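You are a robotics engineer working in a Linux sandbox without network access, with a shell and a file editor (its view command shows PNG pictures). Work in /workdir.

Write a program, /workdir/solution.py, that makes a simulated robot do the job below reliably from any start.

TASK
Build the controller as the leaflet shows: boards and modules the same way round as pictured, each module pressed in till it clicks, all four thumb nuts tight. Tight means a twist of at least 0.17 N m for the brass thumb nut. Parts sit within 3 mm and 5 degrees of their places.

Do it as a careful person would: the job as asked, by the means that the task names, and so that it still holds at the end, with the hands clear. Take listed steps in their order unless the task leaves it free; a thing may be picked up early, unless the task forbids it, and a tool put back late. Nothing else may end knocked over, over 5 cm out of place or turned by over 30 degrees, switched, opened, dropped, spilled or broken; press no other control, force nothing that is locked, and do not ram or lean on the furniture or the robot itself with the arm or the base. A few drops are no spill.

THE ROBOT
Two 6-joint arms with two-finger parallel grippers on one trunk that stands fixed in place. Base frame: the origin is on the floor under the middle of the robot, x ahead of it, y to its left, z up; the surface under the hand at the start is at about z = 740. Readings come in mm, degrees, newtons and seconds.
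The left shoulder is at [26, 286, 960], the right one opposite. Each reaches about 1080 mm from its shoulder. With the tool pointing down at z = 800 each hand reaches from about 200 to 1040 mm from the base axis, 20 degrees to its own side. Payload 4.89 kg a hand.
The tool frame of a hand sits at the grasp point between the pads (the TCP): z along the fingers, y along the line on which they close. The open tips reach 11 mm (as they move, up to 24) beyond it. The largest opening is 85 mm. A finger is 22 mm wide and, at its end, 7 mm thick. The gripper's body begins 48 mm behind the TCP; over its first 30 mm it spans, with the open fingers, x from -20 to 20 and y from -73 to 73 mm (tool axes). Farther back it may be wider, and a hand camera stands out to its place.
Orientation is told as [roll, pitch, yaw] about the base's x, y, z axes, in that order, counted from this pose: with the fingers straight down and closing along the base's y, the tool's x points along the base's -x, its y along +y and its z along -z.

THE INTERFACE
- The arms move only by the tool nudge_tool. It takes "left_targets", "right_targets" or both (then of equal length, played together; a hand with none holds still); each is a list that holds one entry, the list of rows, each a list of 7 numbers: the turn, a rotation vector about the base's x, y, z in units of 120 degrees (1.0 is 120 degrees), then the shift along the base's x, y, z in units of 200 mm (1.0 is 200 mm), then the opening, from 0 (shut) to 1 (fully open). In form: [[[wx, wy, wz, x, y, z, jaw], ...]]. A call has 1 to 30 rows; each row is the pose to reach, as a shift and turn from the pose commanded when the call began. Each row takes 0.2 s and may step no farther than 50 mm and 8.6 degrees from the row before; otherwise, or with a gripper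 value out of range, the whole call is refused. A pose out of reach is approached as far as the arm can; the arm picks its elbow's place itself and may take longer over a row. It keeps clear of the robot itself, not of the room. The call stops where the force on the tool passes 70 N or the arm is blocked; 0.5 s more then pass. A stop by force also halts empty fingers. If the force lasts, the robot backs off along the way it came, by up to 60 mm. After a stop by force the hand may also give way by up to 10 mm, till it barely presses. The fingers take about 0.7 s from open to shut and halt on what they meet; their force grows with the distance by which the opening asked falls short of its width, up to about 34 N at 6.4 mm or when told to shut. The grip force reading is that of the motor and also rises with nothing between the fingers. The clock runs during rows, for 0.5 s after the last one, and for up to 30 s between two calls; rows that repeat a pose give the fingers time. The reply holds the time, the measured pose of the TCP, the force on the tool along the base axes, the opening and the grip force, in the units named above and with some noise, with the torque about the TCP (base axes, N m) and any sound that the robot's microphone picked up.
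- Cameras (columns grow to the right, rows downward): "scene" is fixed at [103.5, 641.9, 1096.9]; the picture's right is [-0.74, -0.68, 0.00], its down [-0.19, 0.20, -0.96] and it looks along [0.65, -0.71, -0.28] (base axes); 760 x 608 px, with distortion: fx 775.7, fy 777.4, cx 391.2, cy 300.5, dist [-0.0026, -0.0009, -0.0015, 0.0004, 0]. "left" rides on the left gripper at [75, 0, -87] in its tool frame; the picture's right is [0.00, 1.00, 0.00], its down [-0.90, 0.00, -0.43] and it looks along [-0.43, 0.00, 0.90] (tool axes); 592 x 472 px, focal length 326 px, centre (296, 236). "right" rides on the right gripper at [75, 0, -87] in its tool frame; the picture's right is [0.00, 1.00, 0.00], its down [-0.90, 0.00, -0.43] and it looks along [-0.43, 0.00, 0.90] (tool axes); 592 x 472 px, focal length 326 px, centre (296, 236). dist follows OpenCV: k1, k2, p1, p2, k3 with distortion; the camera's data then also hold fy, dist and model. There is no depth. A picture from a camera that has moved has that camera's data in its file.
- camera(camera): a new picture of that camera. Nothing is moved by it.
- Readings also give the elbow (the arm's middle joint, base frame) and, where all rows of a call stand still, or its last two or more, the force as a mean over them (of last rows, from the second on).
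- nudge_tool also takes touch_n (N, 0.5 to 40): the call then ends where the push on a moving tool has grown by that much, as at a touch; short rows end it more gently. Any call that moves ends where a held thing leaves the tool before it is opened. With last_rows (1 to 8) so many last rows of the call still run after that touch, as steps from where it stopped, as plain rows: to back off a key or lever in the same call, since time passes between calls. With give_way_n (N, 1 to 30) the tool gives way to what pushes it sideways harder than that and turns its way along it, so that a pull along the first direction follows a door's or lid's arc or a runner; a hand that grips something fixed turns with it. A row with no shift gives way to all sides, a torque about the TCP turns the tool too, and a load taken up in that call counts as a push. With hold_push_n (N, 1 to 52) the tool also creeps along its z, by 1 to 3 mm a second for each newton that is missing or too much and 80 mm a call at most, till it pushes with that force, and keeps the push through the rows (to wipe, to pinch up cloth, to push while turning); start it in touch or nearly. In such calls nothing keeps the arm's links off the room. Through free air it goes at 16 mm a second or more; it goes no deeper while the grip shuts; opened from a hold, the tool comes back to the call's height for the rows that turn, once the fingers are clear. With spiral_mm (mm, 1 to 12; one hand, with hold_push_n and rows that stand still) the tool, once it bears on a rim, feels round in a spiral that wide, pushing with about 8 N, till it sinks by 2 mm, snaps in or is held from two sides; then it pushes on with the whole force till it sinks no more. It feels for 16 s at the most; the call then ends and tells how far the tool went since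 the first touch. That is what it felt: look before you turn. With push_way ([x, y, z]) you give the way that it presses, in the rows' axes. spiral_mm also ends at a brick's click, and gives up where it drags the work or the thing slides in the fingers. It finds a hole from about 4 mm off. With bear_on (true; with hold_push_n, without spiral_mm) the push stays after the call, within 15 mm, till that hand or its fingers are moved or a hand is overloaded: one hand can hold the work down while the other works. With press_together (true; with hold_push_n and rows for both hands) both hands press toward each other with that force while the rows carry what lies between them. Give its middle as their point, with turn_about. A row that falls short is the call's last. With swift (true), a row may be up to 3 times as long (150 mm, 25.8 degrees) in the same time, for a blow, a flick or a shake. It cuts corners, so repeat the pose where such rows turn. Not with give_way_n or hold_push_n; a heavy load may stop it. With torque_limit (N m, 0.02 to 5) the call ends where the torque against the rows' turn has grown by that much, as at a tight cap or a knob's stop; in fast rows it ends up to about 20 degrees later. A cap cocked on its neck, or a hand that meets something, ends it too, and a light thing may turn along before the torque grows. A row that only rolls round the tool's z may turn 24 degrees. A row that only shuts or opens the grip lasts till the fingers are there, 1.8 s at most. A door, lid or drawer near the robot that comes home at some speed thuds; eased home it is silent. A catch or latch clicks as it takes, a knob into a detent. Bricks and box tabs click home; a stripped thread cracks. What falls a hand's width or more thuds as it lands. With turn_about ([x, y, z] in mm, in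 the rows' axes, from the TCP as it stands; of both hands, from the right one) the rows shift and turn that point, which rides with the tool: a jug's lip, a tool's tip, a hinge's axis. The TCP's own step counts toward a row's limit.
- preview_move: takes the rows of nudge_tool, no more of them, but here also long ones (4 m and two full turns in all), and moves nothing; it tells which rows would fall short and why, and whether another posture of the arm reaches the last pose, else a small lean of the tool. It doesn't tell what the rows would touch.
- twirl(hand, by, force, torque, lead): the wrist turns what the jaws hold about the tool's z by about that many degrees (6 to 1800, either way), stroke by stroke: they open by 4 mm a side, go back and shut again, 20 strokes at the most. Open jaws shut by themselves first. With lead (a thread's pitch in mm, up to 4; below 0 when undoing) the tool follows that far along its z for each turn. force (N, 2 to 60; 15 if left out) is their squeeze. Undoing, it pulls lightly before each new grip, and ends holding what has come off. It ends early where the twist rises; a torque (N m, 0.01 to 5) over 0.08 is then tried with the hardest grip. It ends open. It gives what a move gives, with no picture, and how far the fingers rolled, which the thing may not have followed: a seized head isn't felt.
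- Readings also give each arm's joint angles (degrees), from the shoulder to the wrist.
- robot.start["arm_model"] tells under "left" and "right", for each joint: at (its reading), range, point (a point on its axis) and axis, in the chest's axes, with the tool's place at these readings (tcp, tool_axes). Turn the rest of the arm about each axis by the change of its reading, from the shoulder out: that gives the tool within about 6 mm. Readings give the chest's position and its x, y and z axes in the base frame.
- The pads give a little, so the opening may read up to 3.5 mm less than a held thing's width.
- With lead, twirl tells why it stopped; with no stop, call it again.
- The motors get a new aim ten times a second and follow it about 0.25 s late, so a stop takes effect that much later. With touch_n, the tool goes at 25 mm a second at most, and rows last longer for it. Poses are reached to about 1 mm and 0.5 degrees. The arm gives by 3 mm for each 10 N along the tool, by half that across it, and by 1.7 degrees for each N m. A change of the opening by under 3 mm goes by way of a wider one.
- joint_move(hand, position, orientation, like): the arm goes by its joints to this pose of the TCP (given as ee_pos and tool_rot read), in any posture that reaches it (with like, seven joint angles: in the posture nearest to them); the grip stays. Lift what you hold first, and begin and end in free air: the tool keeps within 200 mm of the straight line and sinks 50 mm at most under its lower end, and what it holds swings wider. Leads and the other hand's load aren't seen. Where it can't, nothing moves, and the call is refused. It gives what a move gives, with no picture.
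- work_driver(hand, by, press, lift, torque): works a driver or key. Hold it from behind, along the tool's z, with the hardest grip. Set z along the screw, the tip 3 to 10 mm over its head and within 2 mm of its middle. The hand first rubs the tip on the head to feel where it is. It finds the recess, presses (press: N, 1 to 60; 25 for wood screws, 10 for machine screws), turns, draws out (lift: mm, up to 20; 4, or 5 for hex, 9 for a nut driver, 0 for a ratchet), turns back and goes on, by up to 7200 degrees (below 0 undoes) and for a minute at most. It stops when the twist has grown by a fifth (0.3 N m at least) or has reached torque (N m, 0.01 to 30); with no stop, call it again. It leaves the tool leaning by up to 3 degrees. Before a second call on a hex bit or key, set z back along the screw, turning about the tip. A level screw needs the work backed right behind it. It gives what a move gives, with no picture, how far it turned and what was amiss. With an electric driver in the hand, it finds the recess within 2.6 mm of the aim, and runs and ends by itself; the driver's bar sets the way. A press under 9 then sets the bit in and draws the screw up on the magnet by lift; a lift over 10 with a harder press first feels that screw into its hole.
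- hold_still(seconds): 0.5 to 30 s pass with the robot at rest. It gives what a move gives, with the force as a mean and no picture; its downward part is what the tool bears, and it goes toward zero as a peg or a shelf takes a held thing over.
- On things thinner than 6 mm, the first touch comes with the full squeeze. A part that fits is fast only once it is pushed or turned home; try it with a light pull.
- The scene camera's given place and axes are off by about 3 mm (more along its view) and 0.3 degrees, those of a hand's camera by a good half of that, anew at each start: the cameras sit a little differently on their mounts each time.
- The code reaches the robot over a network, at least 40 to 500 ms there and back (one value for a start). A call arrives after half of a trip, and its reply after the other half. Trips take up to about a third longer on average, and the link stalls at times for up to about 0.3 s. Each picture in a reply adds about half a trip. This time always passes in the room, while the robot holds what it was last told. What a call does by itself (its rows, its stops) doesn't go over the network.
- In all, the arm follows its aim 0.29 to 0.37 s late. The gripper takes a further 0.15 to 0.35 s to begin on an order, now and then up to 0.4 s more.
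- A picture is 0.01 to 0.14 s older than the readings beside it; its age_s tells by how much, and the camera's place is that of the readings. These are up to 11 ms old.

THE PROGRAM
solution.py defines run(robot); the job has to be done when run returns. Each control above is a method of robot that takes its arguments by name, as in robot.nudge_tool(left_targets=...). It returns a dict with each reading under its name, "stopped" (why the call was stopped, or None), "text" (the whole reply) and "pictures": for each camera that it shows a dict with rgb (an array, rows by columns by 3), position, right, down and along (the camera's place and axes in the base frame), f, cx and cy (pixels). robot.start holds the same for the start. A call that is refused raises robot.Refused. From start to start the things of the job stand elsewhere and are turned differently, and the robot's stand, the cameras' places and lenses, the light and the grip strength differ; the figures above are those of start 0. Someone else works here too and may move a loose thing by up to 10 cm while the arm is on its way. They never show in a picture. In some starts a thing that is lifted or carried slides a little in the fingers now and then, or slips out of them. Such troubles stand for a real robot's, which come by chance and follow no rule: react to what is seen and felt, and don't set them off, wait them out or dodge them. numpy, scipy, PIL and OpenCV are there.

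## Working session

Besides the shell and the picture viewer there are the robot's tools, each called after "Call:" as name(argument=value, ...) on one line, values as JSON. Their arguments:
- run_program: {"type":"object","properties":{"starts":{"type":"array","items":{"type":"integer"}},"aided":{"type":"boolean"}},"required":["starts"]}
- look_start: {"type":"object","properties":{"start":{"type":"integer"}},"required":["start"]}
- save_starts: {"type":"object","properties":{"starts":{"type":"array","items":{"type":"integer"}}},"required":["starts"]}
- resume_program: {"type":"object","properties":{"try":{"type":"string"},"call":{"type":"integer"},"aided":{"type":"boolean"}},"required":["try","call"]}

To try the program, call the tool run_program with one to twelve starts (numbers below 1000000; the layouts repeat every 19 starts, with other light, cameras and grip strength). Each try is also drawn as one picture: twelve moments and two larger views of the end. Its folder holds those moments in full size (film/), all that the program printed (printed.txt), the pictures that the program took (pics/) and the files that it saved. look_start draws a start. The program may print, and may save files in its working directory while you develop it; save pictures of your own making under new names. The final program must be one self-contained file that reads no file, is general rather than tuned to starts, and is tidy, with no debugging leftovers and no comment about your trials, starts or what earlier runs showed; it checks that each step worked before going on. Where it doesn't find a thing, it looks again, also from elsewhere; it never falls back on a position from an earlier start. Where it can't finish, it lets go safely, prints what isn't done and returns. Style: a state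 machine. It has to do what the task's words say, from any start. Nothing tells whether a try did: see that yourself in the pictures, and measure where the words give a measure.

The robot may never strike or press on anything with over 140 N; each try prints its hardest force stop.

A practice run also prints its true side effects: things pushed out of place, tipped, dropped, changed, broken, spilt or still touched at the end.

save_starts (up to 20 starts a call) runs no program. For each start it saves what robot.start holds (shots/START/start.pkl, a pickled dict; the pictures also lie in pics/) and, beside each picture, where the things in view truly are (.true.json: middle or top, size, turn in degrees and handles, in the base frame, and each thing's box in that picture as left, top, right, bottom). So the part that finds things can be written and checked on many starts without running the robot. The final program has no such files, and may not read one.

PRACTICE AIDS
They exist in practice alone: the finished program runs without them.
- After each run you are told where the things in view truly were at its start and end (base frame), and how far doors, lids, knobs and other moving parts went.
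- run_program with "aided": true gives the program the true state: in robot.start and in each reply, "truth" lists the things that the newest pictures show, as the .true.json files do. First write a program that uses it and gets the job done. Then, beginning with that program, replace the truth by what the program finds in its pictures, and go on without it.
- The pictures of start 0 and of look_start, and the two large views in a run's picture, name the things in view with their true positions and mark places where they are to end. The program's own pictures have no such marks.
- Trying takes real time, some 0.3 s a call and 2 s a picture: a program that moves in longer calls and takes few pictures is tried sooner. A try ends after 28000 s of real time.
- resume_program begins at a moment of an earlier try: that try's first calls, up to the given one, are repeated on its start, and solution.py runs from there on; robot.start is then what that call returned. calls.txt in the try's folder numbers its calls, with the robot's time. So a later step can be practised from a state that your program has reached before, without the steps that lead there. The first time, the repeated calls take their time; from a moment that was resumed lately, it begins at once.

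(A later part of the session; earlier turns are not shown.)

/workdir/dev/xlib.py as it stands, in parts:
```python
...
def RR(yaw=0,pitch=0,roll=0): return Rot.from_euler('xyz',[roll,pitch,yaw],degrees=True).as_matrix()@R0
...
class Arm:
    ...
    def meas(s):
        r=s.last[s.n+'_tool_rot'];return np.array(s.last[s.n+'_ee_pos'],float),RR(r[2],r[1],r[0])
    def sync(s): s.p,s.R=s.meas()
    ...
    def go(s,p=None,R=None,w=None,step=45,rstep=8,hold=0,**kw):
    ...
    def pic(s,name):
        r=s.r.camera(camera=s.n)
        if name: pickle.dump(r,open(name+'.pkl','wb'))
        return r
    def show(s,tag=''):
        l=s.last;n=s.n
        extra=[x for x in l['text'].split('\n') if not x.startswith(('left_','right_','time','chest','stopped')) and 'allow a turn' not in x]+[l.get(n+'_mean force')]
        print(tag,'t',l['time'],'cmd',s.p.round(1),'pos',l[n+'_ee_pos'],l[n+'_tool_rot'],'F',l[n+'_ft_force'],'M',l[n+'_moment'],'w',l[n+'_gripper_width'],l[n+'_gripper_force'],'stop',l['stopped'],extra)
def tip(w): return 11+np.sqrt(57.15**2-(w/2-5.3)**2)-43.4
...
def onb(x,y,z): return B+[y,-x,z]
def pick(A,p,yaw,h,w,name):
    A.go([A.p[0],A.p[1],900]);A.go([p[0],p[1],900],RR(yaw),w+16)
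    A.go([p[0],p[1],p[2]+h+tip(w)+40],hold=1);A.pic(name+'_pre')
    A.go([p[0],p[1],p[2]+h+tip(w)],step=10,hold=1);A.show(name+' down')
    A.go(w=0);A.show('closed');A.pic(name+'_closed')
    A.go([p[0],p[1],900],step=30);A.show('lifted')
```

Call:
run_program(starts=[0], aided=true)

```text
start 0: the program ran to its end; ended at 150 s after 107 calls; force stops 0; side effects: none; picture: runs/005_start0/film.png
truly, at the start (base frame, mm): controller base middle [668.0, 40.0, 775.0], turned -90.0 degrees; power board middle [502.0, 157.0, 756.0], turned -67.0 degrees; logic board middle [742.0, 298.0, 765.0], turned -90.0 degrees; long red spacer middle [488.0, -163.0, 763.0], turned 134.0 degrees; long red spacer middle [766.0, -390.0, 763.0], turned 168.0 degrees; long red spacer middle [737.0, -138.0, 767.0], turned -17.0 degrees; long red spacer middle [652.0, -74.0, 763.0], turned 26.0 degrees; motor driver module middle [652.0, -379.0, 753.0], turned 146.0 degrees; motor driver module middle [888.0, -289.0, 753.0], turned 116.0 degrees; plug-in relay middle [884.0, -227.0, 758.0], turned 25.0 degrees; blade fuse middle [603.0, -133.0, 758.0], turned 29.0 degrees; processor module middle [467.0, -40.0, 750.0], turned 51.0 degrees; radio module middle [778.0, -106.0, 754.0], turned -80.0 degrees; terminal plug middle [792.0, 115.0, 752.0], turned 30.0 degrees; terminal plug middle [797.0, 3.0, 752.0], turned -171.0 degrees; brass thumb nut middle [554.0, -353.0, 746.0], turned -163.0 degrees
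truly, at the end (base frame, mm): controller base middle [668.0, 40.0, 775.0], turned -90.0 degrees; power board middle [669.0, 41.0, 771.0], turned -90.0 degrees; logic board middle [742.0, 298.0, 765.0], turned -90.0 degrees; long red spacer middle [488.0, -163.0, 763.0], turned 134.0 degrees; long red spacer middle [766.0, -390.0, 763.0], turned 168.0 degrees; long red spacer middle [737.0, -138.0, 767.0], turned -17.0 degrees; long red spacer middle [652.0, -74.0, 763.0], turned 26.0 degrees; motor driver module middle [690.0, 83.0, 772.0], turned -90.0 degrees; motor driver module middle [888.0, -289.0, 753.0], turned 116.0 degrees; plug-in relay middle [688.0, -2.0, 777.0], turned -90.0 degrees; blade fuse middle [646.0, -2.0, 773.0], turned -90.0 degrees; processor module middle [467.0, -40.0, 750.0], turned 51.0 degrees; radio module middle [778.0, -106.0, 754.0], turned -80.0 degrees; terminal plug middle [792.0, 115.0, 752.0], turned 30.0 degrees; terminal plug middle [797.0, 3.0, 752.0], turned -171.0 degrees; brass thumb nut middle [554.0, -353.0, 746.0], turned -163.0 degrees
.02, 0.0] w 20.7 33.7 stop None [[0.0, -0.4, 2.28]]
push t 128.2 cmd [688.   -2.8 806.6] pos [687.9, -2.8, 808.3] [0.1, -0.1, -90.0] F [0.1, 0.0, 3.4] M [0.0, -0.01, -0.02] w 20.7 34.1 stop None [[-0.15, -0.17, 3.92]]
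push t 129.7 cmd [688.   -2.8 805.4] pos [687.9, -2.8, 807.8] [0.1, -0.1, -90.0] F [0.1, -0.4, 6.1] M [0.01, 0.07, 0.0] w 20.7 33.7 stop None [[-0.59, -0.88, 6.0]]
push t 131.1 cmd [688.   -2.8 804.2] pos [687.9, -2.9, 807.8] [0.1, -0.1, -90.0] F [-0.3, -0.5, 7.2] M [0.0, -0.01, -0.02] w 20.7 33.6 stop None [[-0.75, -0.75, 6.85]]
push t 132.5 cmd [688.   -2.8 803. ] pos [687.9, -2.9, 806.8] [0.1, -0.1, -90.0] F [-1.9, -1.3, 7.5] M [0.01, 0.07, 0.03] w 20.7 34.3 stop None [[-1.09, -0.78, 7.36]]
push t 133.9 cmd [688.   -2.8 801.8] pos [687.9, -2.8, 805.9] [0.1, -0.1, -90.0] F [-2.2, -1.6, 9.9] M [-0.02, 0.07, 0.02] w 20.7 33.9 stop None [[-2.02, -1.33, 9.38]]
push t 135.3 cmd [688.   -2.8 800.6] pos [687.9, -2.8, 805.6] [0.1, -0.1, -90.0] F [-3.1, -1.0, 10.6] M [-0.01, 0.11, 0.01] w 20.7 33.8 stop None [[-2.0, -1.35, 10.65]]
push t 136.8 cmd [688.   -2.8 799.4] pos [687.9, -2.8, 803.0] [0.1, -0.1, -90.0] F [-0.7, -1.2, 8.7] M [-0.02, 0.05, -0.01] w 20.7 34.1 stop None ['heard: snap', [-1.24, -1.15, 7.98]]
push t 138.2 cmd [688.   -2.8 798.2] pos [687.9, -2.8, 803.0] [0.1, -0.2, -90.0] F [-0.3, -0.6, 9.7] M [-0.07, 0.02, 0.05] w 20.7 34.1 stop None [[-1.51, -1.14, 9.19]]
push t 139.6 cmd [688.   -2.8 797. ] pos [687.9, -2.8, 803.0] [0.1, -0.2, -90.0] F [-2.5, -1.3, 13.4] M [-0.08, 0.06, -0.04] w 20.7 33.8 stop None [[-2.69, -1.5, 13.16]]
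push t 141.0 cmd [688.   -2.8 795.8] pos [687.9, -2.8, 803.0] [0.1, -0.2, -90.0] F [-2.6, -2.6, 15.9] M [-0.09, 0.06, -0.01] w 20.7 33.5 stop None [[-3.34, -1.91, 15.6]]
push t 142.4 cmd [688.   -2.8 794.6] pos [687.9, -2.8, 803.0] [0.1, -0.2, -90.0] F [-4.6, -1.8, 17.2] M [-0.08, 0.12, 0.0] w 20.7 34.1 stop None [[-3.87, -2.16, 17.76]]
push t 143.9 cmd [688.   -2.8 793.4] pos [687.9, -2.8, 802.9] [0.1, -0.2, -90.0] F [-3.9, -2.6, 19.8] M [-0.09, 0.12, -0.02] w 20.7 33.7 stop None [[-4.6, -2.51, 19.35]]
open t 147.7 cmd [688.   -2.8 796.4] pos [687.9, -2.8, 802.9] [0.1, -0.2, -90.0] F [-0.5, 0.3, 0.1] M [0.0, -0.05, -0.01] w 30.7 0.1 stop None [[0.24, -0.11, 0.3]]
[([668.0, 40.0, 775.0], -90.0, 0, [740.0, 811.0]), ([669.0, 41.0, 771.0], -90.0, 0, [755.0, 787.0]), ([690.0, 83.0, 772.0], -90.0, 0, [759.0, 784.0]), ([688.0, -2.0, 777.0], -90.0, 0, [759.0, 795.0]), ([646.0, -2.0, 773.0], -90.0, 0, [759.0, 787.0])]
```

```bash
cd /workdir; cut -c1-400 runs/005_start0/printed.txt | tr -d ','
```

```text
power down t 6.5 cmd [501.6 157.7 778.5] pos [501.1 158.1 778.5] [0.0 -0.1 22.7] F [-0.2 -0.5 0.4] M [0.0 0.02 0.01] w 37.9 0.0 stop None [None]
closed t 8.0 cmd [501.6 157.7 778.5] pos [501.0 158.1 778.7] [0.0 -0.1 22.7] F [0.2 0.4 -0.3] M [0.0 0.0 0.0] w 22.0 33.6 stop None [[-0.08 0.03 0.48]]
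lifted t 10.1 cmd [501.6 157.7 900. ] pos [500.8 158.1 899.8] [0.0 -0.1 22.7] F [0.5 0.1 -1.4] M [0.01 0.02 0.0] w 22.0 33.7 stop None [None]
hover t 13.7 cmd [667.6  40.2 854.5] pos [668.5 40.2 853.9] [-0.3 -0.1 -0.1] F [-0.1 -0.3 -1.7] M [0.01 -0.01 -0.01] w 22.0 34.0 stop None [[-0.05 -0.16 -1.06]]
STOP stopped in row 3 (left hand): the force on the tool changed by as much as was asked; the commanded pose now lies on the row's line as far along as the tool got
down t 15.4 cmd [668.3  40.3 849.3] pos [668.3 40.3 849.3] [-0.2 -0.1 0.0] F [0.2 0.2 -1.6] M [0.0 0.03 0.02] w 22.0 33.8 stop stopped in row 3 (left hand): the force on the tool changed by as much as was asked; the commanded pose now lies on the row's line as far along as the tool got [None]
open t 17.1 cmd [668.3  40.3 849.3] pos [668.2 40.2 849.5] [-0.3 -0.1 -0.1] F [0.3 0.0 0.8] M [-0.01 0.03 -0.02] w 39.9 0.0 stop None [[0.22 0.08 -0.59]]
drv down t 28.2 cmd [ 652.2 -379.4  778.6] pos [652.2 -379.1 778.9] [0.1 0.1 -33.8] F [-0.3 -0.3 0.5] M [-0.01 0.01 0.03] w 34.0 0.1 stop None [None]
closed t 29.6 cmd [ 652.2 -379.4  778.6] pos [652.2 -379.1 778.9] [0.1 0.1 -33.8] F [0.5 1.1 -0.1] M [0.04 0.01 -0.02] w 18.2 33.8 stop None [[-0.14 -0.06 0.14]]
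lifted t 31.7 cmd [ 652.2 -379.4  900. ] pos [652.5 -378.9 899.8] [0.1 0.2 -33.9] F [0.1 -0.1 -0.9] M [0.01 0.0 0.03] w 18.2 33.9 stop None [None]
hover t 38.2 cmd [688.6  82.2 808.1] pos [688.8 82.5 807.5] [0.1 0.0 90.0] F [0.2 0.0 0.3] M [0.01 -0.02 -0.04] w 18.2 33.6 stop None [[-0.26 0.27 -0.45]]
push t 39.9 cmd [688.6  82.2 803.1] pos [688.7 82.4 803.8] [0.1 -0.1 90.0] F [-1.2 -1.6 2.8] M [-0.02 0.05 -0.01] w 18.2 33.7 stop None [[-0.57 -0.48 2.34]]
push t 41.3 cmd [688.6  82.2 801.9] pos [688.7 82.4 803.6] [0.1 0.0 90.0] F [-1.0 -0.1 2.5] M [-0.04 0.06 0.02] w 18.2 33.4 stop None [[-0.49 -0.35 3.97]]
push t 42.7 cmd [688.6  82.2 800.7] pos [688.7 82.4 803.4] [0.1 0.0 90.0] F [-1.8 -0.8 5.4] M [-0.03 0.06 -0.02] w 18.2 33.5 stop None [[-1.52 -0.91 5.69]]
push t 44.1 cmd [688.6  82.2 799.5] pos [688.7 82.6 803.0] [0.1 -0.1 90.0] F [-1.5 -0.7 7.0] M [-0.05 0.07 -0.01] w 18.2 33.8 stop None [[-2.06 -1.66 7.76]]
push t 45.6 cmd [688.6  82.2 798.3] pos [688.8 82.5 802.8] [0.1 -0.1 90.0] F [-1.3 -1.9 9.9] M [-0.03 0.11 0.0] w 18.2 33.5 stop None [[-2.25 -2.06 9.61]]
push t 47.0 cmd [688.6  82.2 797.1] pos [689.0 82.3 801.2] [0.0 0.0 90.0] F [-2.5 -0.7 7.8] M [-0.07 0.07 -0.01] w 18.2 33.6 stop None [[-2.2 -1.92 9.17]]
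push t 48.4 cmd [688.6  82.2 795.9] pos [689.0 82.3 801.1] [0.1 0.0 90.0] F [-2.3 -1.9 10.1] M [-0.07 0.14 0.0] w 18.2 34.0 stop None [[-2.73 -1.72 10.09]]
push t 49.8 cmd [688.6  82.2 794.7] pos [688.9 82.4 798.9] [0.1 0.0 90.0] F [-3.0 -0.9 8.5] M [-0.03 0.06 -0.03] w 18.2 33.9 stop None ['heard: snap' [-2.27 -1.78 8.42]]
push t 51.2 cmd [688.6  82.2 793.5] pos [689.0 82.2 798.0] [0.1 0.0 90.0] F [-2.3 -1.2 10.2] M [-0.09 0.13 -0.02] w 18.2 33.2 stop None [[-2.98 -1.63 9.31]]
push t 52.7 cmd [688.6  82.2 792.3] pos [689.0 82.2 798.0] [0.1 0.1 90.0] F [-3.7 -1.3 12.9] M [-0.12 0.1 0.0] w 18.2 33.8 stop None [[-2.89 -2.07 12.23]]
push t 54.1 cmd [688.6  82.2 791.1] pos [689.1 82.3 798.0] [0.0 0.1 90.0] F [-5.0 -2.5 14.3] M [-0.13 0.1 -0.05] w 18.2 34.1 stop None [[-3.52 -2.42 14.15]]
push t 55.5 cmd [688.6  82.2 789.9] pos [689.1 82.3 797.9] [0.0 0.1 90.0] F [-3.4 -2.9 17.2] M [-0.14 0.12 0.0] w 18.2 34.2 stop None [[-4.15 -2.84 16.19]]
push t 56.9 cmd [688.6  82.2 788.7] pos [689.0 82.3 797.9] [-0.1 0.0 90.0] F [-3.1 -1.1 17.3] M [-0.12 0.1 -0.01] w 18.2 34.1 stop None [[-2.18 -1.31 17.24]]
push t 58.3 cmd [688.6  82.2 787.5] pos [689.2 82.3 797.9] [0.0 0.1 90.0] F [-5.6 -2.9 20.4] M [-0.14 0.16 0.0] w 18.2 33.8 stop None [[-5.14 -3.31 20.07]]
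open t 61.5 cmd [688.6  82.2 790.5] pos [689.1 82.3 797.9] [0.1 0.0 90.0] F [0.5 0.0 -0.4] M [-0.01 0.02 0.02] w 28.1 0.1 stop None [[-0.09 0.18 0.39]]
[([668.0 40.0 775.0] -90.0 0 [740.0 811.0]) ([668.0 40.0 771.0] -90.0 0 [755.0 787.0]) ([689.0 82.0 772.0] -90.0 0 [759.0 784.0])]
fuse down t 70.4 cmd [ 603.2 -133.4  782.7] pos [603.1 -133.2 782.8] [-0.1 0.1 28.7] F [0.2 0.0 0.9] M [-0.02 0.01 -0.01] w 25.1 0.1 stop None [None]
closed t 71.8 cmd [ 603.2 -133.4  782.7] pos [603.1 -133.3 782.9] [-0.1 0.1 28.7] F [0.6 0.2 0.1] M [-0.01 0.01 0.0] w 9.2 34.0 stop None [[-0.06 0.26 -0.18]]
lifted t 73.7 cmd [ 603.2 -133.4  900. ] pos [602.7 -133.6 899.5] [-0.1 0.1 28.7] F [0.8 -0.1 0.1] M [0.0 -0.02 0.03] w 8.6 33.5 stop None [None]
hover t 79.9 cmd [645.3  -2.8 808.2] pos [645.2 -2.5 808.4] [0.1 -0.1 -90.0] F [-0.8 0.7 0.1] M [0.0 0.02 0.01] w 8.6 34.1 stop None [[0.43 0.05 -0.17]]
push t 81.7 cmd [645.3  -2.8 803.2] pos [645.5 -2.2 804.1] [0.1 -0.1 -90.0] F [0.1 -0.1 2.8] M [-0.04 0.03 0.01] w 8.6 34.2 stop None [[-0.38 -0.01 1.99]]
push t 83.1 cmd [645.3  -2.8 802. ] pos [645.3 -2.3 803.5] [0.1 -0.1 -90.0] F [-1.3 0.4 4.6] M [0.0 0.01 -0.03] w 8.6 33.8 stop None [[-0.45 -0.06 3.37]]
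push t 84.5 cmd [645.3  -2.8 800.8] pos [645.3 -2.3 803.4] [0.1 -0.1 -90.0] F [-0.8 -0.2 4.8] M [-0.03 -0.02 0.01] w 8.6 34.2 stop None [[-0.35 -0.05 4.52]]
push t 85.9 cmd [645.3  -2.8 799.6] pos [645.4 -2.3 803.1] [0.1 -0.1 -90.0] F [-2.0 -0.6 7.6] M [0.03 0.05 0.0] w 8.6 33.8 stop None [[-1.14 -0.46 6.86]]
push t 87.3 cmd [645.3  -2.8 798.4] pos [645.3 -2.4 801.9] [0.1 -0.2 -90.0] F [-1.6 -0.9 8.2] M [-0.04 0.07 -0.01] w 8.6 33.6 stop None [[-1.33 -1.38 8.2]]
push t 88.8 cmd [645.3  -2.8 797.2] pos [645.3 -2.5 801.2] [0.1 -0.2 -90.0] F [-0.9 -1.1 9.6] M [-0.05 0.06 0.0] w 8.6 33.6 stop None [[-1.84 -1.0 9.85]]
push t 90.2 cmd [645.3  -2.8 796. ] pos [645.3 -2.5 800.9] [0.1 -0.2 -90.0] F [-1.5 -1.4 11.1] M [-0.02 0.09 0.0] w 8.6 33.6 stop None [[-2.36 -1.03 10.72]]
push t 91.6 cmd [645.3  -2.8 794.8] pos [645.6 -2.6 797.9] [0.1 -0.1 -90.0] F [-2.0 -0.8 9.8] M [-0.06 0.03 0.01] w 8.6 33.7 stop None ['heard: snap' [-0.81 -0.59 7.82]]
push t 93.0 cmd [645.3  -2.8 793.6] pos [645.6 -2.6 797.8] [0.1 -0.1 -90.0] F [-2.4 -2.0 11.8] M [-0.03 0.09 0.0] w 8.6 33.9 stop None [[-1.85 -0.96 11.31]]
push t 94.4 cmd [645.3  -2.8 792.4] pos [645.6 -2.6 797.8] [0.1 -0.1 -90.0] F [-4.0 -1.4 13.5] M [-0.01 0.12 -0.02] w 8.6 33.4 stop None [[-2.57 -1.54 13.73]]
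push t 95.8 cmd [645.3  -2.8 791.2] pos [645.7 -2.6 797.8] [0.1 -0.1 -90.0] F [-3.3 -1.8 16.6] M [-0.01 0.09 -0.03] w 8.6 33.9 stop None [[-2.91 -1.81 15.79]]
push t 97.2 cmd [645.3  -2.8 790. ] pos [645.7 -2.6 797.7] [0.1 -0.1 -90.0] F [-3.1 -2.5 17.7] M [0.0 0.13 0.0] w 8.6 33.8 stop None [[-3.65 -2.28 17.77]]
push t 98.7 cmd [645.3  -2.8 788.8] pos [645.8 -2.5 797.7] [0.1 -0.1 -90.0] F [-4.6 -2.3 20.3] M [-0.07 0.14 0.01] w 8.6 33.4 stop None [[-4.3 -2.61 20.17]]
push t 100.1 cmd [645.3  -2.8 787.6] pos [645.7 -2.6 797.7] [0.3 0.0 -90.0] F [-3.3 -0.2 21.5] M [0.0 0.11 0.01] w 8.6 34.0 stop None [[-2.95 -0.95 21.33]]
open t 103.7 cmd [645.3  -2.8 790.6] pos [645.7 -2.6 797.7] [0.3 0.0 -90.0] F [0.5 0.1 -0.2] M [-0.01 0.07 0.05] w 18.8 0.0 stop None [[0.33 0.16 0.08]]
[([668.0 40.0 775.0] -90.0 0 [740.0 811.0]) ([669.0 40.0 771.0] -90.0 0 [755.0 787.0]) ([690.0 82.0 772.0] -90.0 0 [759.0 784.0]) ([646.0 -3.0 773.0] -90.0 0 [759.0 787.0])]
relay down t 114.1 cmd [ 884.2 -227.6  784.5] pos [884.5 -227.0 783.9] [0.1 -0.2 24.7] F [-0.4 -0.4 0.0] M [0.02 0.04 0.03] w 36.7 0.1 stop None [None]
closed t 115.5 cmd [ 884.2 -227.6  784.5] pos [884.5 -227.0 784.0] [0.1 -0.2 24.7] F [-0.7 0.9 -0.1] M [0.02 0.0 -0.04] w 20.7 33.7 stop None [[0.23 -0.19 0.1]]
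lifted t 117.5 cmd [ 884.2 -227.6  900. ] pos [883.6 -227.7 900.1] [0.1 -0.2 24.7] F [0.3 0.7 -1.4] M [-0.02 0.02 0.0] w 20.7 33.7 stop None [None]
hover t 123.7 cmd [688.   -2.8 814. ] pos [687.6 -3.2 813.8] [0.0 -0.1 -90.0] F [-0.3 0.2 0.0] M [0.03 -0.02 0.03] w 20.7 34.2 stop None [[0.01 -0.07 -0.26]]
push t 125.4 cmd [688.   -2.8 809. ] pos [688.1 -3.0 809.1] [0.0 -0.1 -90.0] F [-0.1 -0.3 1.3] M [0.0 0.02 -0.01] w 20.7 33.4 stop None [[-0.09 -0.12 1.6]]
push t 126.8 cmd [688.   -2.8 807.8] pos [688.1 -3.0 808.6] [0.1 -0.1 -90.0] F [-0.8 0.7 2.7] M [-0.02 -0.02 0.0] w 20.7 33.7 stop None [[0.0 -0.4 2.28]]
push t 128.2 cmd [688.   -2.8 806.6] pos [687.9 -2.8 808.3] [0.1 -0.1 -90.0] F [0.1 0.0 3.4] M [0.0 -0.01 -0.02] w 20.7 34.1 stop None [[-0.15 -0.17 3.92]]
push t 129.7 cmd [688.   -2.8 805.4] pos [687.9 -2.8 807.8] [0.1 -0.1 -90.0] F [0.1 -0.4 6.1] M [0.01 0.07 0.0] w 20.7 33.7 stop None [[-0.59 -0.88 6.0]]
push t 131.1 cmd [688.   -2.8 804.2] pos [687.9 -2.9 807.8] [0.1 -0.1 -90.0] F [-0.3 -0.5 7.2] M [0.0 -0.01 -0.02] w 20.7 33.6 stop None [[-0.75 -0.75 6.85]]
push t 132.5 cmd [688.   -2.8 803. ] pos [687.9 -2.9 806.8] [0.1 -0.1 -90.0] F [-1.9 -1.3 7.5] M [0.01 0.07 0.03] w 20.7 34.3 stop None [[-1.09 -0.78 7.36]]
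push t 133.9 cmd [688.   -2.8 801.8] pos [687.9 -2.8 805.9] [0.1 -0.1 -90.0] F [-2.2 -1.6 9.9] M [-0.02 0.07 0.02] w 20.7 33.9 stop None [[-2.02 -1.33 9.38]]
push t 135.3 cmd [688.   -2.8 800.6] pos [687.9 -2.8 805.6] [0.1 -0.1 -90.0] F [-3.1 -1.0 10.6] M [-0.01 0.11 0.01] w 20.7 33.8 stop None [[-2.0 -1.35 10.65]]
push t 136.8 cmd [688.   -2.8 799.4] pos [687.9 -2.8 803.0] [0.1 -0.1 -90.0] F [-0.7 -1.2 8.7] M [-0.02 0.05 -0.01] w 20.7 34.1 stop None ['heard: snap' [-1.24 -1.15 7.98]]
push t 138.2 cmd [688.   -2.8 798.2] pos [687.9 -2.8 803.0] [0.1 -0.2 -90.0] F [-0.3 -0.6 9.7] M [-0.07 0.02 0.05] w 20.7 34.1 stop None [[-1.51 -1.14 9.19]]
push t 139.6 cmd [688.   -2.8 797. ] pos [687.9 -2.8 803.0] [0.1 -0.2 -90.0] F [-2.5 -1.3 13.4] M [-0.08 0.06 -0.04] w 20.7 33.8 stop None [[-2.69 -1.5 13.16]]
push t 141.0 cmd [688.   -2.8 795.8] pos [687.9 -2.8 803.0] [0.1 -0.2 -90.0] F [-2.6 -2.6 15.9] M [-0.09 0.06 -0.01] w 20.7 33.5 stop None [[-3.34 -1.91 15.6]]
push t 142.4 cmd [688.   -2.8 794.6] pos [687.9 -2.8 803.0] [0.1 -0.2 -90.0] F [-4.6 -1.8 17.2] M [-0.08 0.12 0.0] w 20.7 34.1 stop None [[-3.87 -2.16 17.76]]
push t 143.9 cmd [688.   -2.8 793.4] pos [687.9 -2.8 802.9] [0.1 -0.2 -90.0] F [-3.9 -2.6 19.8] M [-0.09 0.12 -0.02] w 20.7 33.7 stop None [[-4.6 -2.51 19.35]]
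open t 147.7 cmd [688.   -2.8 796.4] pos [687.9 -2.8 802.9] [0.1 -0.2 -90.0] F [-0.5 0.3 0.1] M [0.0 -0.05 -0.01] w 30.7 0.1 stop None [[0.24 -0.11 0.3]]
[([668.0 40.0 775.0] -90.0 0 [740.0 811.0]) ([669.0 41.0 771.0] -90.0 0 [755.0 787.0]) ([690.0 83.0 772.0] -90.0 0 [759.0 784.0]) ([688.0 -2.0 777.0] -90.0 0 [759.0 795.0]) ([646.0 -2.0 773.0] -90.0 0 [759.0 787.0])]
```

```bash
cd /workdir; cat >> dev/xlib.py <<'E'
def settle(A,p,n=4):
    p=np.array(p,float)
    for i in range(n):
        e=p-A.meas()[0];print('   err',e.round(2),end='')
        if np.abs(e[:2]).max()<.2: break
        A.go(A.p+e,hold=1)
    print();A.sync()
def near(A,name): print([(t['name'][:12],t['centre'],t['yaw'],t['tilt'],t['foot_top_z'][0]) for t in A.pic(name)['truth'] if abs(t['centre'][0]-668)<70 and abs(t['centre'][1]-40)<90 and t['name'][:3] in('con','log','bra')])
E
cat dev/xlib.py - > solution.py <<'E'
def run(robot):
    L=Arm(robot,'left');R=Arm(robot,'right')
    for k,(p,yaw,sx,sy,off) in enumerate((([488.03,-163.59,740],-17,72,42,0),([766,-390.3,740],18,-72,42,0.6),([737,-138.3,744],13-60,72,-42,1.2),([652,-74,740],-4-60,-72,-42,0))):
        name=f'sp{k}'
        pick(R,p,yaw,30,11,name)
        z=30+tip(11)
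        R.go(onb(sx,sy+off,170),RR(0));R.go(onb(sx,sy+off,74+z),step=20,hold=2);settle(R,R.p);R.pic(name+'_hover')
        R.go(R.p-[0,0,14],step=2,touch_n=5);R.show('tip')
        R.go([R.p[0],R.p[1],740+15+z],step=5,touch_n=5);R.show('down');R.pic(name+'_in')
        R.go(w=19);R.go(R.p+[0,0,80],step=20)
    R.go([550,-300,950])
    pick(L,[744.77,298.15,754],0.37,8,23.3,'logic')
    z=8+tip(23)
    L.go(onb(0,0,160),RR(0));L.go(onb(0,0,76+z),hold=3);settle(L,L.p);L.pic('logic_hover')
    L.go(L.p-[0,0,25],step=2,touch_n=6);L.show('down');L.pic('logic_down')
    L.go(w=40);L.show('open');L.go(onb(0,0,160));near(L,'logic_done');L.go([500,400,1000])
    pick(R,[553.8,-353.7,740],0,4,24,'nut');z=4+tip(24)
    R.go(onb(72,-42,160),RR(0));R.go(onb(72,-42,75+z),step=20,hold=2);settle(R,R.p);R.pic('nut_hover')
    R.go(R.p-[0,0,15],step=1,touch_n=4);R.show('tip');near(R,'nut_on')
    for k in range(4):
        R.last=robot.twirl(hand='right',by=720,lead=0.8,torque=0.25);R.sync();R.show('twirl');near(R,f'nut_t{k}')
E
```

```text
(no output)
```

Call:
resume_program(try="005_start0", call=107, aided=true)

```text
start 0: the program ran to its end; ended at 490 s after 127 calls; force stops 0; side effects: none; picture: runs/006_start0/film.png
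truly, at the start (base frame, mm): controller base middle [668.0, 40.0, 775.0], turned -90.0 degrees; power board middle [502.0, 157.0, 756.0], turned -67.0 degrees; logic board middle [742.0, 298.0, 765.0], turned -90.0 degrees; long red spacer middle [488.0, -163.0, 763.0], turned 134.0 degrees; long red spacer middle [766.0, -390.0, 763.0], turned 168.0 degrees; long red spacer middle [737.0, -138.0, 767.0], turned -17.0 degrees; long red spacer middle [652.0, -74.0, 763.0], turned 26.0 degrees; motor driver module middle [652.0, -379.0, 753.0], turned 146.0 degrees; motor driver module middle [888.0, -289.0, 753.0], turned 116.0 degrees; plug-in relay middle [884.0, -227.0, 758.0], turned 25.0 degrees; blade fuse middle [603.0, -133.0, 758.0], turned 29.0 degrees; processor module middle [467.0, -40.0, 750.0], turned 51.0 degrees; radio module middle [778.0, -106.0, 754.0], turned -80.0 degrees; terminal plug middle [792.0, 115.0, 752.0], turned 30.0 degrees; terminal plug middle [797.0, 3.0, 752.0], turned -171.0 degrees; brass thumb nut middle [554.0, -353.0, 746.0], turned -163.0 degrees
truly, at the end (base frame, mm): controller base middle [668.0, 40.0, 775.0], turned -90.0 degrees; power board middle [669.0, 40.0, 771.0], turned -90.0 degrees; logic board middle [666.0, 40.0, 814.0], turned -90.0 degrees; long red spacer middle [709.0, 112.0, 780.0], turned 151.0 degrees; long red spacer middle [626.0, -33.0, 780.0], turned 27.0 degrees; long red spacer middle [625.0, 111.0, 780.0], turned 114.0 degrees; motor driver module middle [689.0, 83.0, 772.0], turned -90.0 degrees; motor driver module middle [888.0, -289.0, 753.0], turned 116.0 degrees; plug-in relay middle [688.0, -3.0, 777.0], turned -90.0 degrees; blade fuse middle [646.0, -3.0, 773.0], turned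 -90.0 degrees; processor module middle [467.0, -40.0, 750.0], turned 51.0 degrees; radio module middle [778.0, -106.0, 754.0], turned -80.0 degrees; terminal plug middle [792.0, 115.0, 752.0], turned 30.0 degrees; terminal plug middle [797.0, 3.0, 752.0], turned -171.0 degrees; brass thumb nut middle [627.0, -33.0, 811.0], turned 164.0 degrees; brass thumb nut middle [446.0, -164.0, 746.0], turned -49.0 degrees
op None [[-0.07, -0.03, 0.07]]
lifted t 307.3 cmd [ 553.8 -353.7  900. ] pos [554.1, -354.1, 900.5] [-0.3, 0.0, -0.1] F [-0.3, 0.2, -0.8] M [0.0, -0.02, -0.02] w 23.4 33.6 stop None [None]
   err [ 0.59  0.71 -0.54]   err [-0.01 -0.39 -0.34]   err [-0.11 -0.29  0.66]   err [ 0.69  0.41 -0.04]
STOP stopped in row 10 (right hand): the force on the tool changed by as much as was asked; the commanded pose now lies on the row's line, as far along as the tool got
tip t 319.5 cmd [626.2 -32.4 837.4] pos [626.2, -32.4, 837.4] [-0.3, 0.0, -0.1] F [-0.5, 0.3, 0.0] M [-0.01, 0.01, -0.02] w 23.4 33.9 stop stopped in row 10 (right hand): the force on the tool changed by as much as was asked; the commanded pose now lies on the row's line, as far along as the tool got [None]
[('controller b', [668.0, 40.0, 775.0], -90.0, 0, 740.0), ('logic board', [666.0, 40.0, 814.0], -90.0, 0, 803.0), ('brass thumb ', [626.0, -32.0, 815.0], -165.0, 0, 809.0)]
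twirl t 370.2 cmd [626.8 -32.3 836.8] pos [626.8, -32.3, 836.8] [-0.9, -0.2, -0.3] F [-0.5, 0.5, 0.5] M [0.0, 0.0, 0.04] w 35.3 0.1 stop None ['fingers rolled: 720.0', 'strokes: 6', [0.08, 0.31, -0.16]]
[('controller b', [668.0, 40.0, 775.0], -90.0, 0, 740.0), ('logic board', [666.0, 40.0, 814.0], -90.0, 0, 803.0), ('brass thumb ', [627.0, -32.0, 814.0], -165.0, 0, 807.0)]
twirl t 421.9 cmd [626.1 -32.3 835.8] pos [626.1, -32.3, 835.8] [-1.4, -0.5, -0.2] F [0.0, 0.8, 0.7] M [-0.04, 0.02, 0.02] w 35.3 0.2 stop None ['fingers rolled: 720.0', 'strokes: 6', [-0.04, 0.16, 0.11]]
[('controller b', [668.0, 40.0, 775.0], -90.0, 0, 740.0), ('logic board', [666.0, 40.0, 814.0], -90.0, 0, 803.0), ('brass thumb ', [627.0, -33.0, 812.0], -165.0, 0, 806.0)]
twirl t 474.8 cmd [626.4 -32.1 834.5] pos [626.4, -32.1, 834.5] [-1.5, -0.6, -0.6] F [0.0, 0.0, 0.7] M [0.0, 0.01, 0.03] w 35.3 0.1 stop None ['fingers rolled: 720.0', 'strokes: 6', [-0.06, -0.06, -0.12]]
[('controller b', [668.0, 40.0, 775.0], -90.0, 0, 740.0), ('logic board', [666.0, 40.0, 814.0], -90.0, 0, 802.0), ('brass thumb ', [627.0, -33.0, 811.0], -165.0, 0, 804.0)]
twirl t 489.3 cmd [626.3 -32.2 834.6] pos [626.3, -32.2, 834.6] [-1.6, 0.3, 28.1] F [-0.1, 0.0, -0.2] M [0.0, 0.01, -0.01] w 35.3 0.1 stop the twist at the wrist rose to the torque asked for ['fingers rolled: 26.0', 'strokes: 2', [-0.06, -0.17, 0.01]]
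[('controller b', [668.0, 40.0, 775.0], -90.0, 0, 740.0), ('logic board', [666.0, 40.0, 814.0], -90.0, 0, 802.0), ('brass thumb ', [627.0, -33.0, 811.0], 164.0, 0, 804.0)]
```

```bash
cd /workdir; ls runs; cut -c1-500 runs/006*/printed.txt | tr -d ',' | grep -v '^lifted\|^closed'; tail -14 runs/006*/calls.txt
```

```text
002_start0
003_start0
004_start0
005_start0
006_start0
sp0 down t 157.0 cmd [ 488.  -163.6  794.7] pos [488.6 -163.5 794.2] [0.1 0.2 -17.0] F [0.2 0.5 0.0] M [0.0 -0.01 -0.03] w 26.8 0.1 stop None [None]
   err [-0.21  0.01  0.35]   err [-0.21  0.01  0.35]   err [ 0.49 -0.39 -0.55]   err [-0.11  0.41  0.55]
tip t 173.3 cmd [710.4 -31.3 855.1] pos [709.9 -32.2 855.2] [0.0 0.1 -0.2] F [0.6 0.7 0.0] M [0.04 -0.03 -0.03] w 11.8 33.7 stop None [None]
down t 176.1 cmd [710.4 -31.3 809.7] pos [710.5 -31.7 810.9] [0.0 0.2 -0.2] F [-0.6 0.2 2.7] M [0.01 0.03 0.0] w 11.8 34.1 stop None [None]
sp1 down t 186.6 cmd [ 766.  -390.3  794.7] pos [766.1 -390.0 794.3] [0.0 0.0 18.4] F [0.3 0.0 0.6] M [0.02 -0.02 0.02] w 27.2 0.1 stop None [None]
   err [ 0.29  1.01 -0.05]   err [ 0.29 -0.39 -0.05]   err [ 0.19 -0.29 -0.15]   err [-0.51  0.41 -0.05]
tip t 202.5 cmd [710.1 112.6 854.8] pos [710.2 112.4 854.7] [0.0 0.0 0.3] F [0.7 -0.4 -0.2] M [-0.04 0.0 0.01] w 12.2 34.1 stop None [None]
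down t 205.3 cmd [710.1 112.6 809.7] pos [709.9 112.6 810.9] [0.0 -0.1 0.3] F [-1.4 -1.0 4.1] M [0.0 0.04 -0.02] w 12.2 34.2 stop None [None]
sp2 down t 215.8 cmd [ 737.  -138.3  798.7] pos [737.2 -137.7 798.1] [-0.1 0.1 -47.0] F [-0.5 0.0 -0.2] M [0.04 0.0 -0.01] w 27.4 0.1 stop None [None]
   err [ 0.39 -0.49  0.55]   err [-0.31  0.21  0.75]   err [-0.41  0.21 -0.25]   err [ 0.39 -0.39 -0.05]
tip t 230.6 cmd [627.2 -32.2 855.2] pos [627.2 -32.1 855.2] [0.1 0.1 -0.1] F [-0.4 -0.2 -0.4] M [0.01 0.03 0.03] w 11.9 33.9 stop None [None]
STOP stopped in row 10 (right hand): the force on the tool changed by as much as was asked; the commanded pose now lies on the row's line as far along as the tool got
down t 233.6 cmd [626.6 -32.1 811. ] pos [626.6 -32.1 811.0] [0.1 0.1 -0.1] F [0.8 0.2 0.6] M [0.0 0.02 0.01] w 11.9 34.1 stop stopped in row 10 (right hand): the force on the tool changed by as much as was asked; the commanded pose now lies on the row's line as far along as the tool got [None]
sp3 down t 243.9 cmd [652.  -74.  794.7] pos [652.5 -74.3 795.3] [-0.2 -0.2 -63.8] F [-0.2 -0.6 -0.5] M [0.02 0.03 -0.01] w 27.2 0.1 stop None [None]
   err [-0.21  0.71 -0.15]   err [-0.21 -0.69 -0.15]   err [0.39 0.11 0.05]   err [-0.21 -0.79 -0.15]
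tip t 259.3 cmd [625.8 111.6 853.8] pos [626.2 111.4 854.5] [0.2 0.0 -0.1] F [1.6 1.4 0.0] M [0.08 -0.12 -0.01] w 12.7 33.5 stop None [None]
STOP stopped in row 8 (right hand): the force on the tool changed by as much as was asked; the commanded pose now lies on the row's line as far along as the tool got
down t 261.6 cmd [626.4 111.6 826.7] pos [626.4 111.6 826.7] [0.0 0.2 -0.1] F [-0.1 1.7 1.1] M [0.0 0.0 0.0] w 12.7 33.5 stop stopped in row 8 (right hand): the force on the tool changed by as much as was asked; the commanded pose now lies on the row's line as far along as the tool got [None]
logic down t 275.3 cmd [744.8 298.2 786.4] pos [744.6 298.9 786.7] [-0.1 0.1 0.4] F [-0.6 -0.1 0.2] M [0.03 -0.04 -0.02] w 39.8 0.0 stop None [None]
   err [ 0.19 -0.39  0.31]   err [ 0.19 -0.39  0.31]   err [-0.61  0.31 -0.49]   err [ 0.99  0.21 -0.49]
STOP stopped in row 10 (left hand): the force on the tool changed by as much as was asked; the commanded pose now lies on the row's line as far along as the tool got
down t 290.5 cmd [668.1  40.5 835.8] pos [668.1 40.5 835.8] [-0.1 0.1 0.1] F [-0.7 0.6 0.8] M [0.04 0.01 0.02] w 24.1 34.3 stop stopped in row 10 (left hand): the force on the tool changed by as much as was asked; the commanded pose now lies on the row's line as far along as the tool got [None]
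open t 292.4 cmd [668.1  40.5 835.8] pos [668.1 40.5 835.7] [-0.1 0.1 0.1] F [0.3 0.1 -0.8] M [0.01 -0.05 0.01] w 40.0 0.0 stop None [[-0.2 0.0 0.17]]
[('controller b' [668.0 40.0 775.0] -90.0 0 740.0) ('logic board' [666.0 40.0 814.0] -90.0 0 803.0)]
nut down t 303.7 cmd [ 553.8 -353.7  768.4] pos [553.2 -354.9 768.6] [-0.3 0.0 -0.1] F [0.3 0.8 -0.3] M [-0.03 0.01 -0.01] w 40.8 0.1 stop None [None]
   err [ 0.59  0.71 -0.54]   err [-0.01 -0.39 -0.34]   err [-0.11 -0.29  0.66]   err [ 0.69  0.41 -0.04]
STOP stopped in row 10 (right hand): the force on the tool changed by as much as was asked; the commanded pose now lies on the row's line as far along as the tool got
tip t 319.5 cmd [626.2 -32.4 837.4] pos [626.2 -32.4 837.4] [-0.3 0.0 -0.1] F [-0.5 0.3 0.0] M [-0.01 0.01 -0.02] w 23.4 33.9 stop stopped in row 10 (right hand): the force on the tool changed by as much as was asked; the commanded pose now lies on the row's line as far along as the tool got [None]
[('controller b' [668.0 40.0 775.0] -90.0 0 740.0) ('logic board' [666.0 40.0 814.0] -90.0 0 803.0) ('brass thumb ' [626.0 -32.0 815.0] -165.0 0 809.0)]
twirl t 370.2 cmd [626.8 -32.3 836.8] pos [626.8 -32.3 836.8] [-0.9 -0.2 -0.3] F [-0.5 0.5 0.5] M [0.0 0.0 0.04] w 35.3 0.1 stop None ['fingers rolled: 720.0' 'strokes: 6' [0.08 0.31 -0.16]]
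[('controller b' [668.0 40.0 775.0] -90.0 0 740.0) ('logic board' [666.0 40.0 814.0] -90.0 0 803.0) ('brass thumb ' [627.0 -32.0 814.0] -165.0 0 807.0)]
twirl t 421.9 cmd [626.1 -32.3 835.8] pos [626.1 -32.3 835.8] [-1.4 -0.5 -0.2] F [0.0 0.8 0.7] M [-0.04 0.02 0.02] w 35.3 0.2 stop None ['fingers rolled: 720.0' 'strokes: 6' [-0.04 0.16 0.11]]
[('controller b' [668.0 40.0 775.0] -90.0 0 740.0) ('logic board' [666.0 40.0 814.0] -90.0 0 803.0) ('brass thumb ' [627.0 -33.0 812.0] -165.0 0 806.0)]
twirl t 474.8 cmd [626.4 -32.1 834.5] pos [626.4 -32.1 834.5] [-1.5 -0.6 -0.6] F [0.0 0.0 0.7] M [0.0 0.01 0.03] w 35.3 0.1 stop None ['fingers rolled: 720.0' 'strokes: 6' [-0.06 -0.06 -0.12]]
[('controller b' [668.0 40.0 775.0] -90.0 0 740.0) ('logic board' [666.0 40.0 814.0] -90.0 0 802.0) ('brass thumb ' [627.0 -33.0 811.0] -165.0 0 804.0)]
twirl t 489.3 cmd [626.3 -32.2 834.6] pos [626.3 -32.2 834.6] [-1.6 0.3 28.1] F [-0.1 0.0 -0.2] M [0.0 0.01 -0.01] w 35.3 0.1 stop the twist at the wrist rose to the torque asked for ['fingers rolled: 26.0' 'strokes: 2' [-0.06 -0.17 0.01]]
[('controller b' [668.0 40.0 775.0] -90.0 0 740.0) ('logic board' [666.0 40.0 814.0] -90.0 0 802.0) ('brass thumb ' [627.0 -33.0 811.0] 164.0 0 804.0)]
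221 314.1 s nudge_tool
222 315.3 s nudge_tool
223 316.5 s nudge_tool
224 316.7 s camera
225 319.5 s nudge_tool
226 319.7 s camera
227 370.2 s twirl
228 370.4 s camera
229 421.9 s twirl
230 422.1 s camera
231 474.8 s twirl
232 474.9 s camera
233 489.3 s twirl
234 489.5 s camera
```

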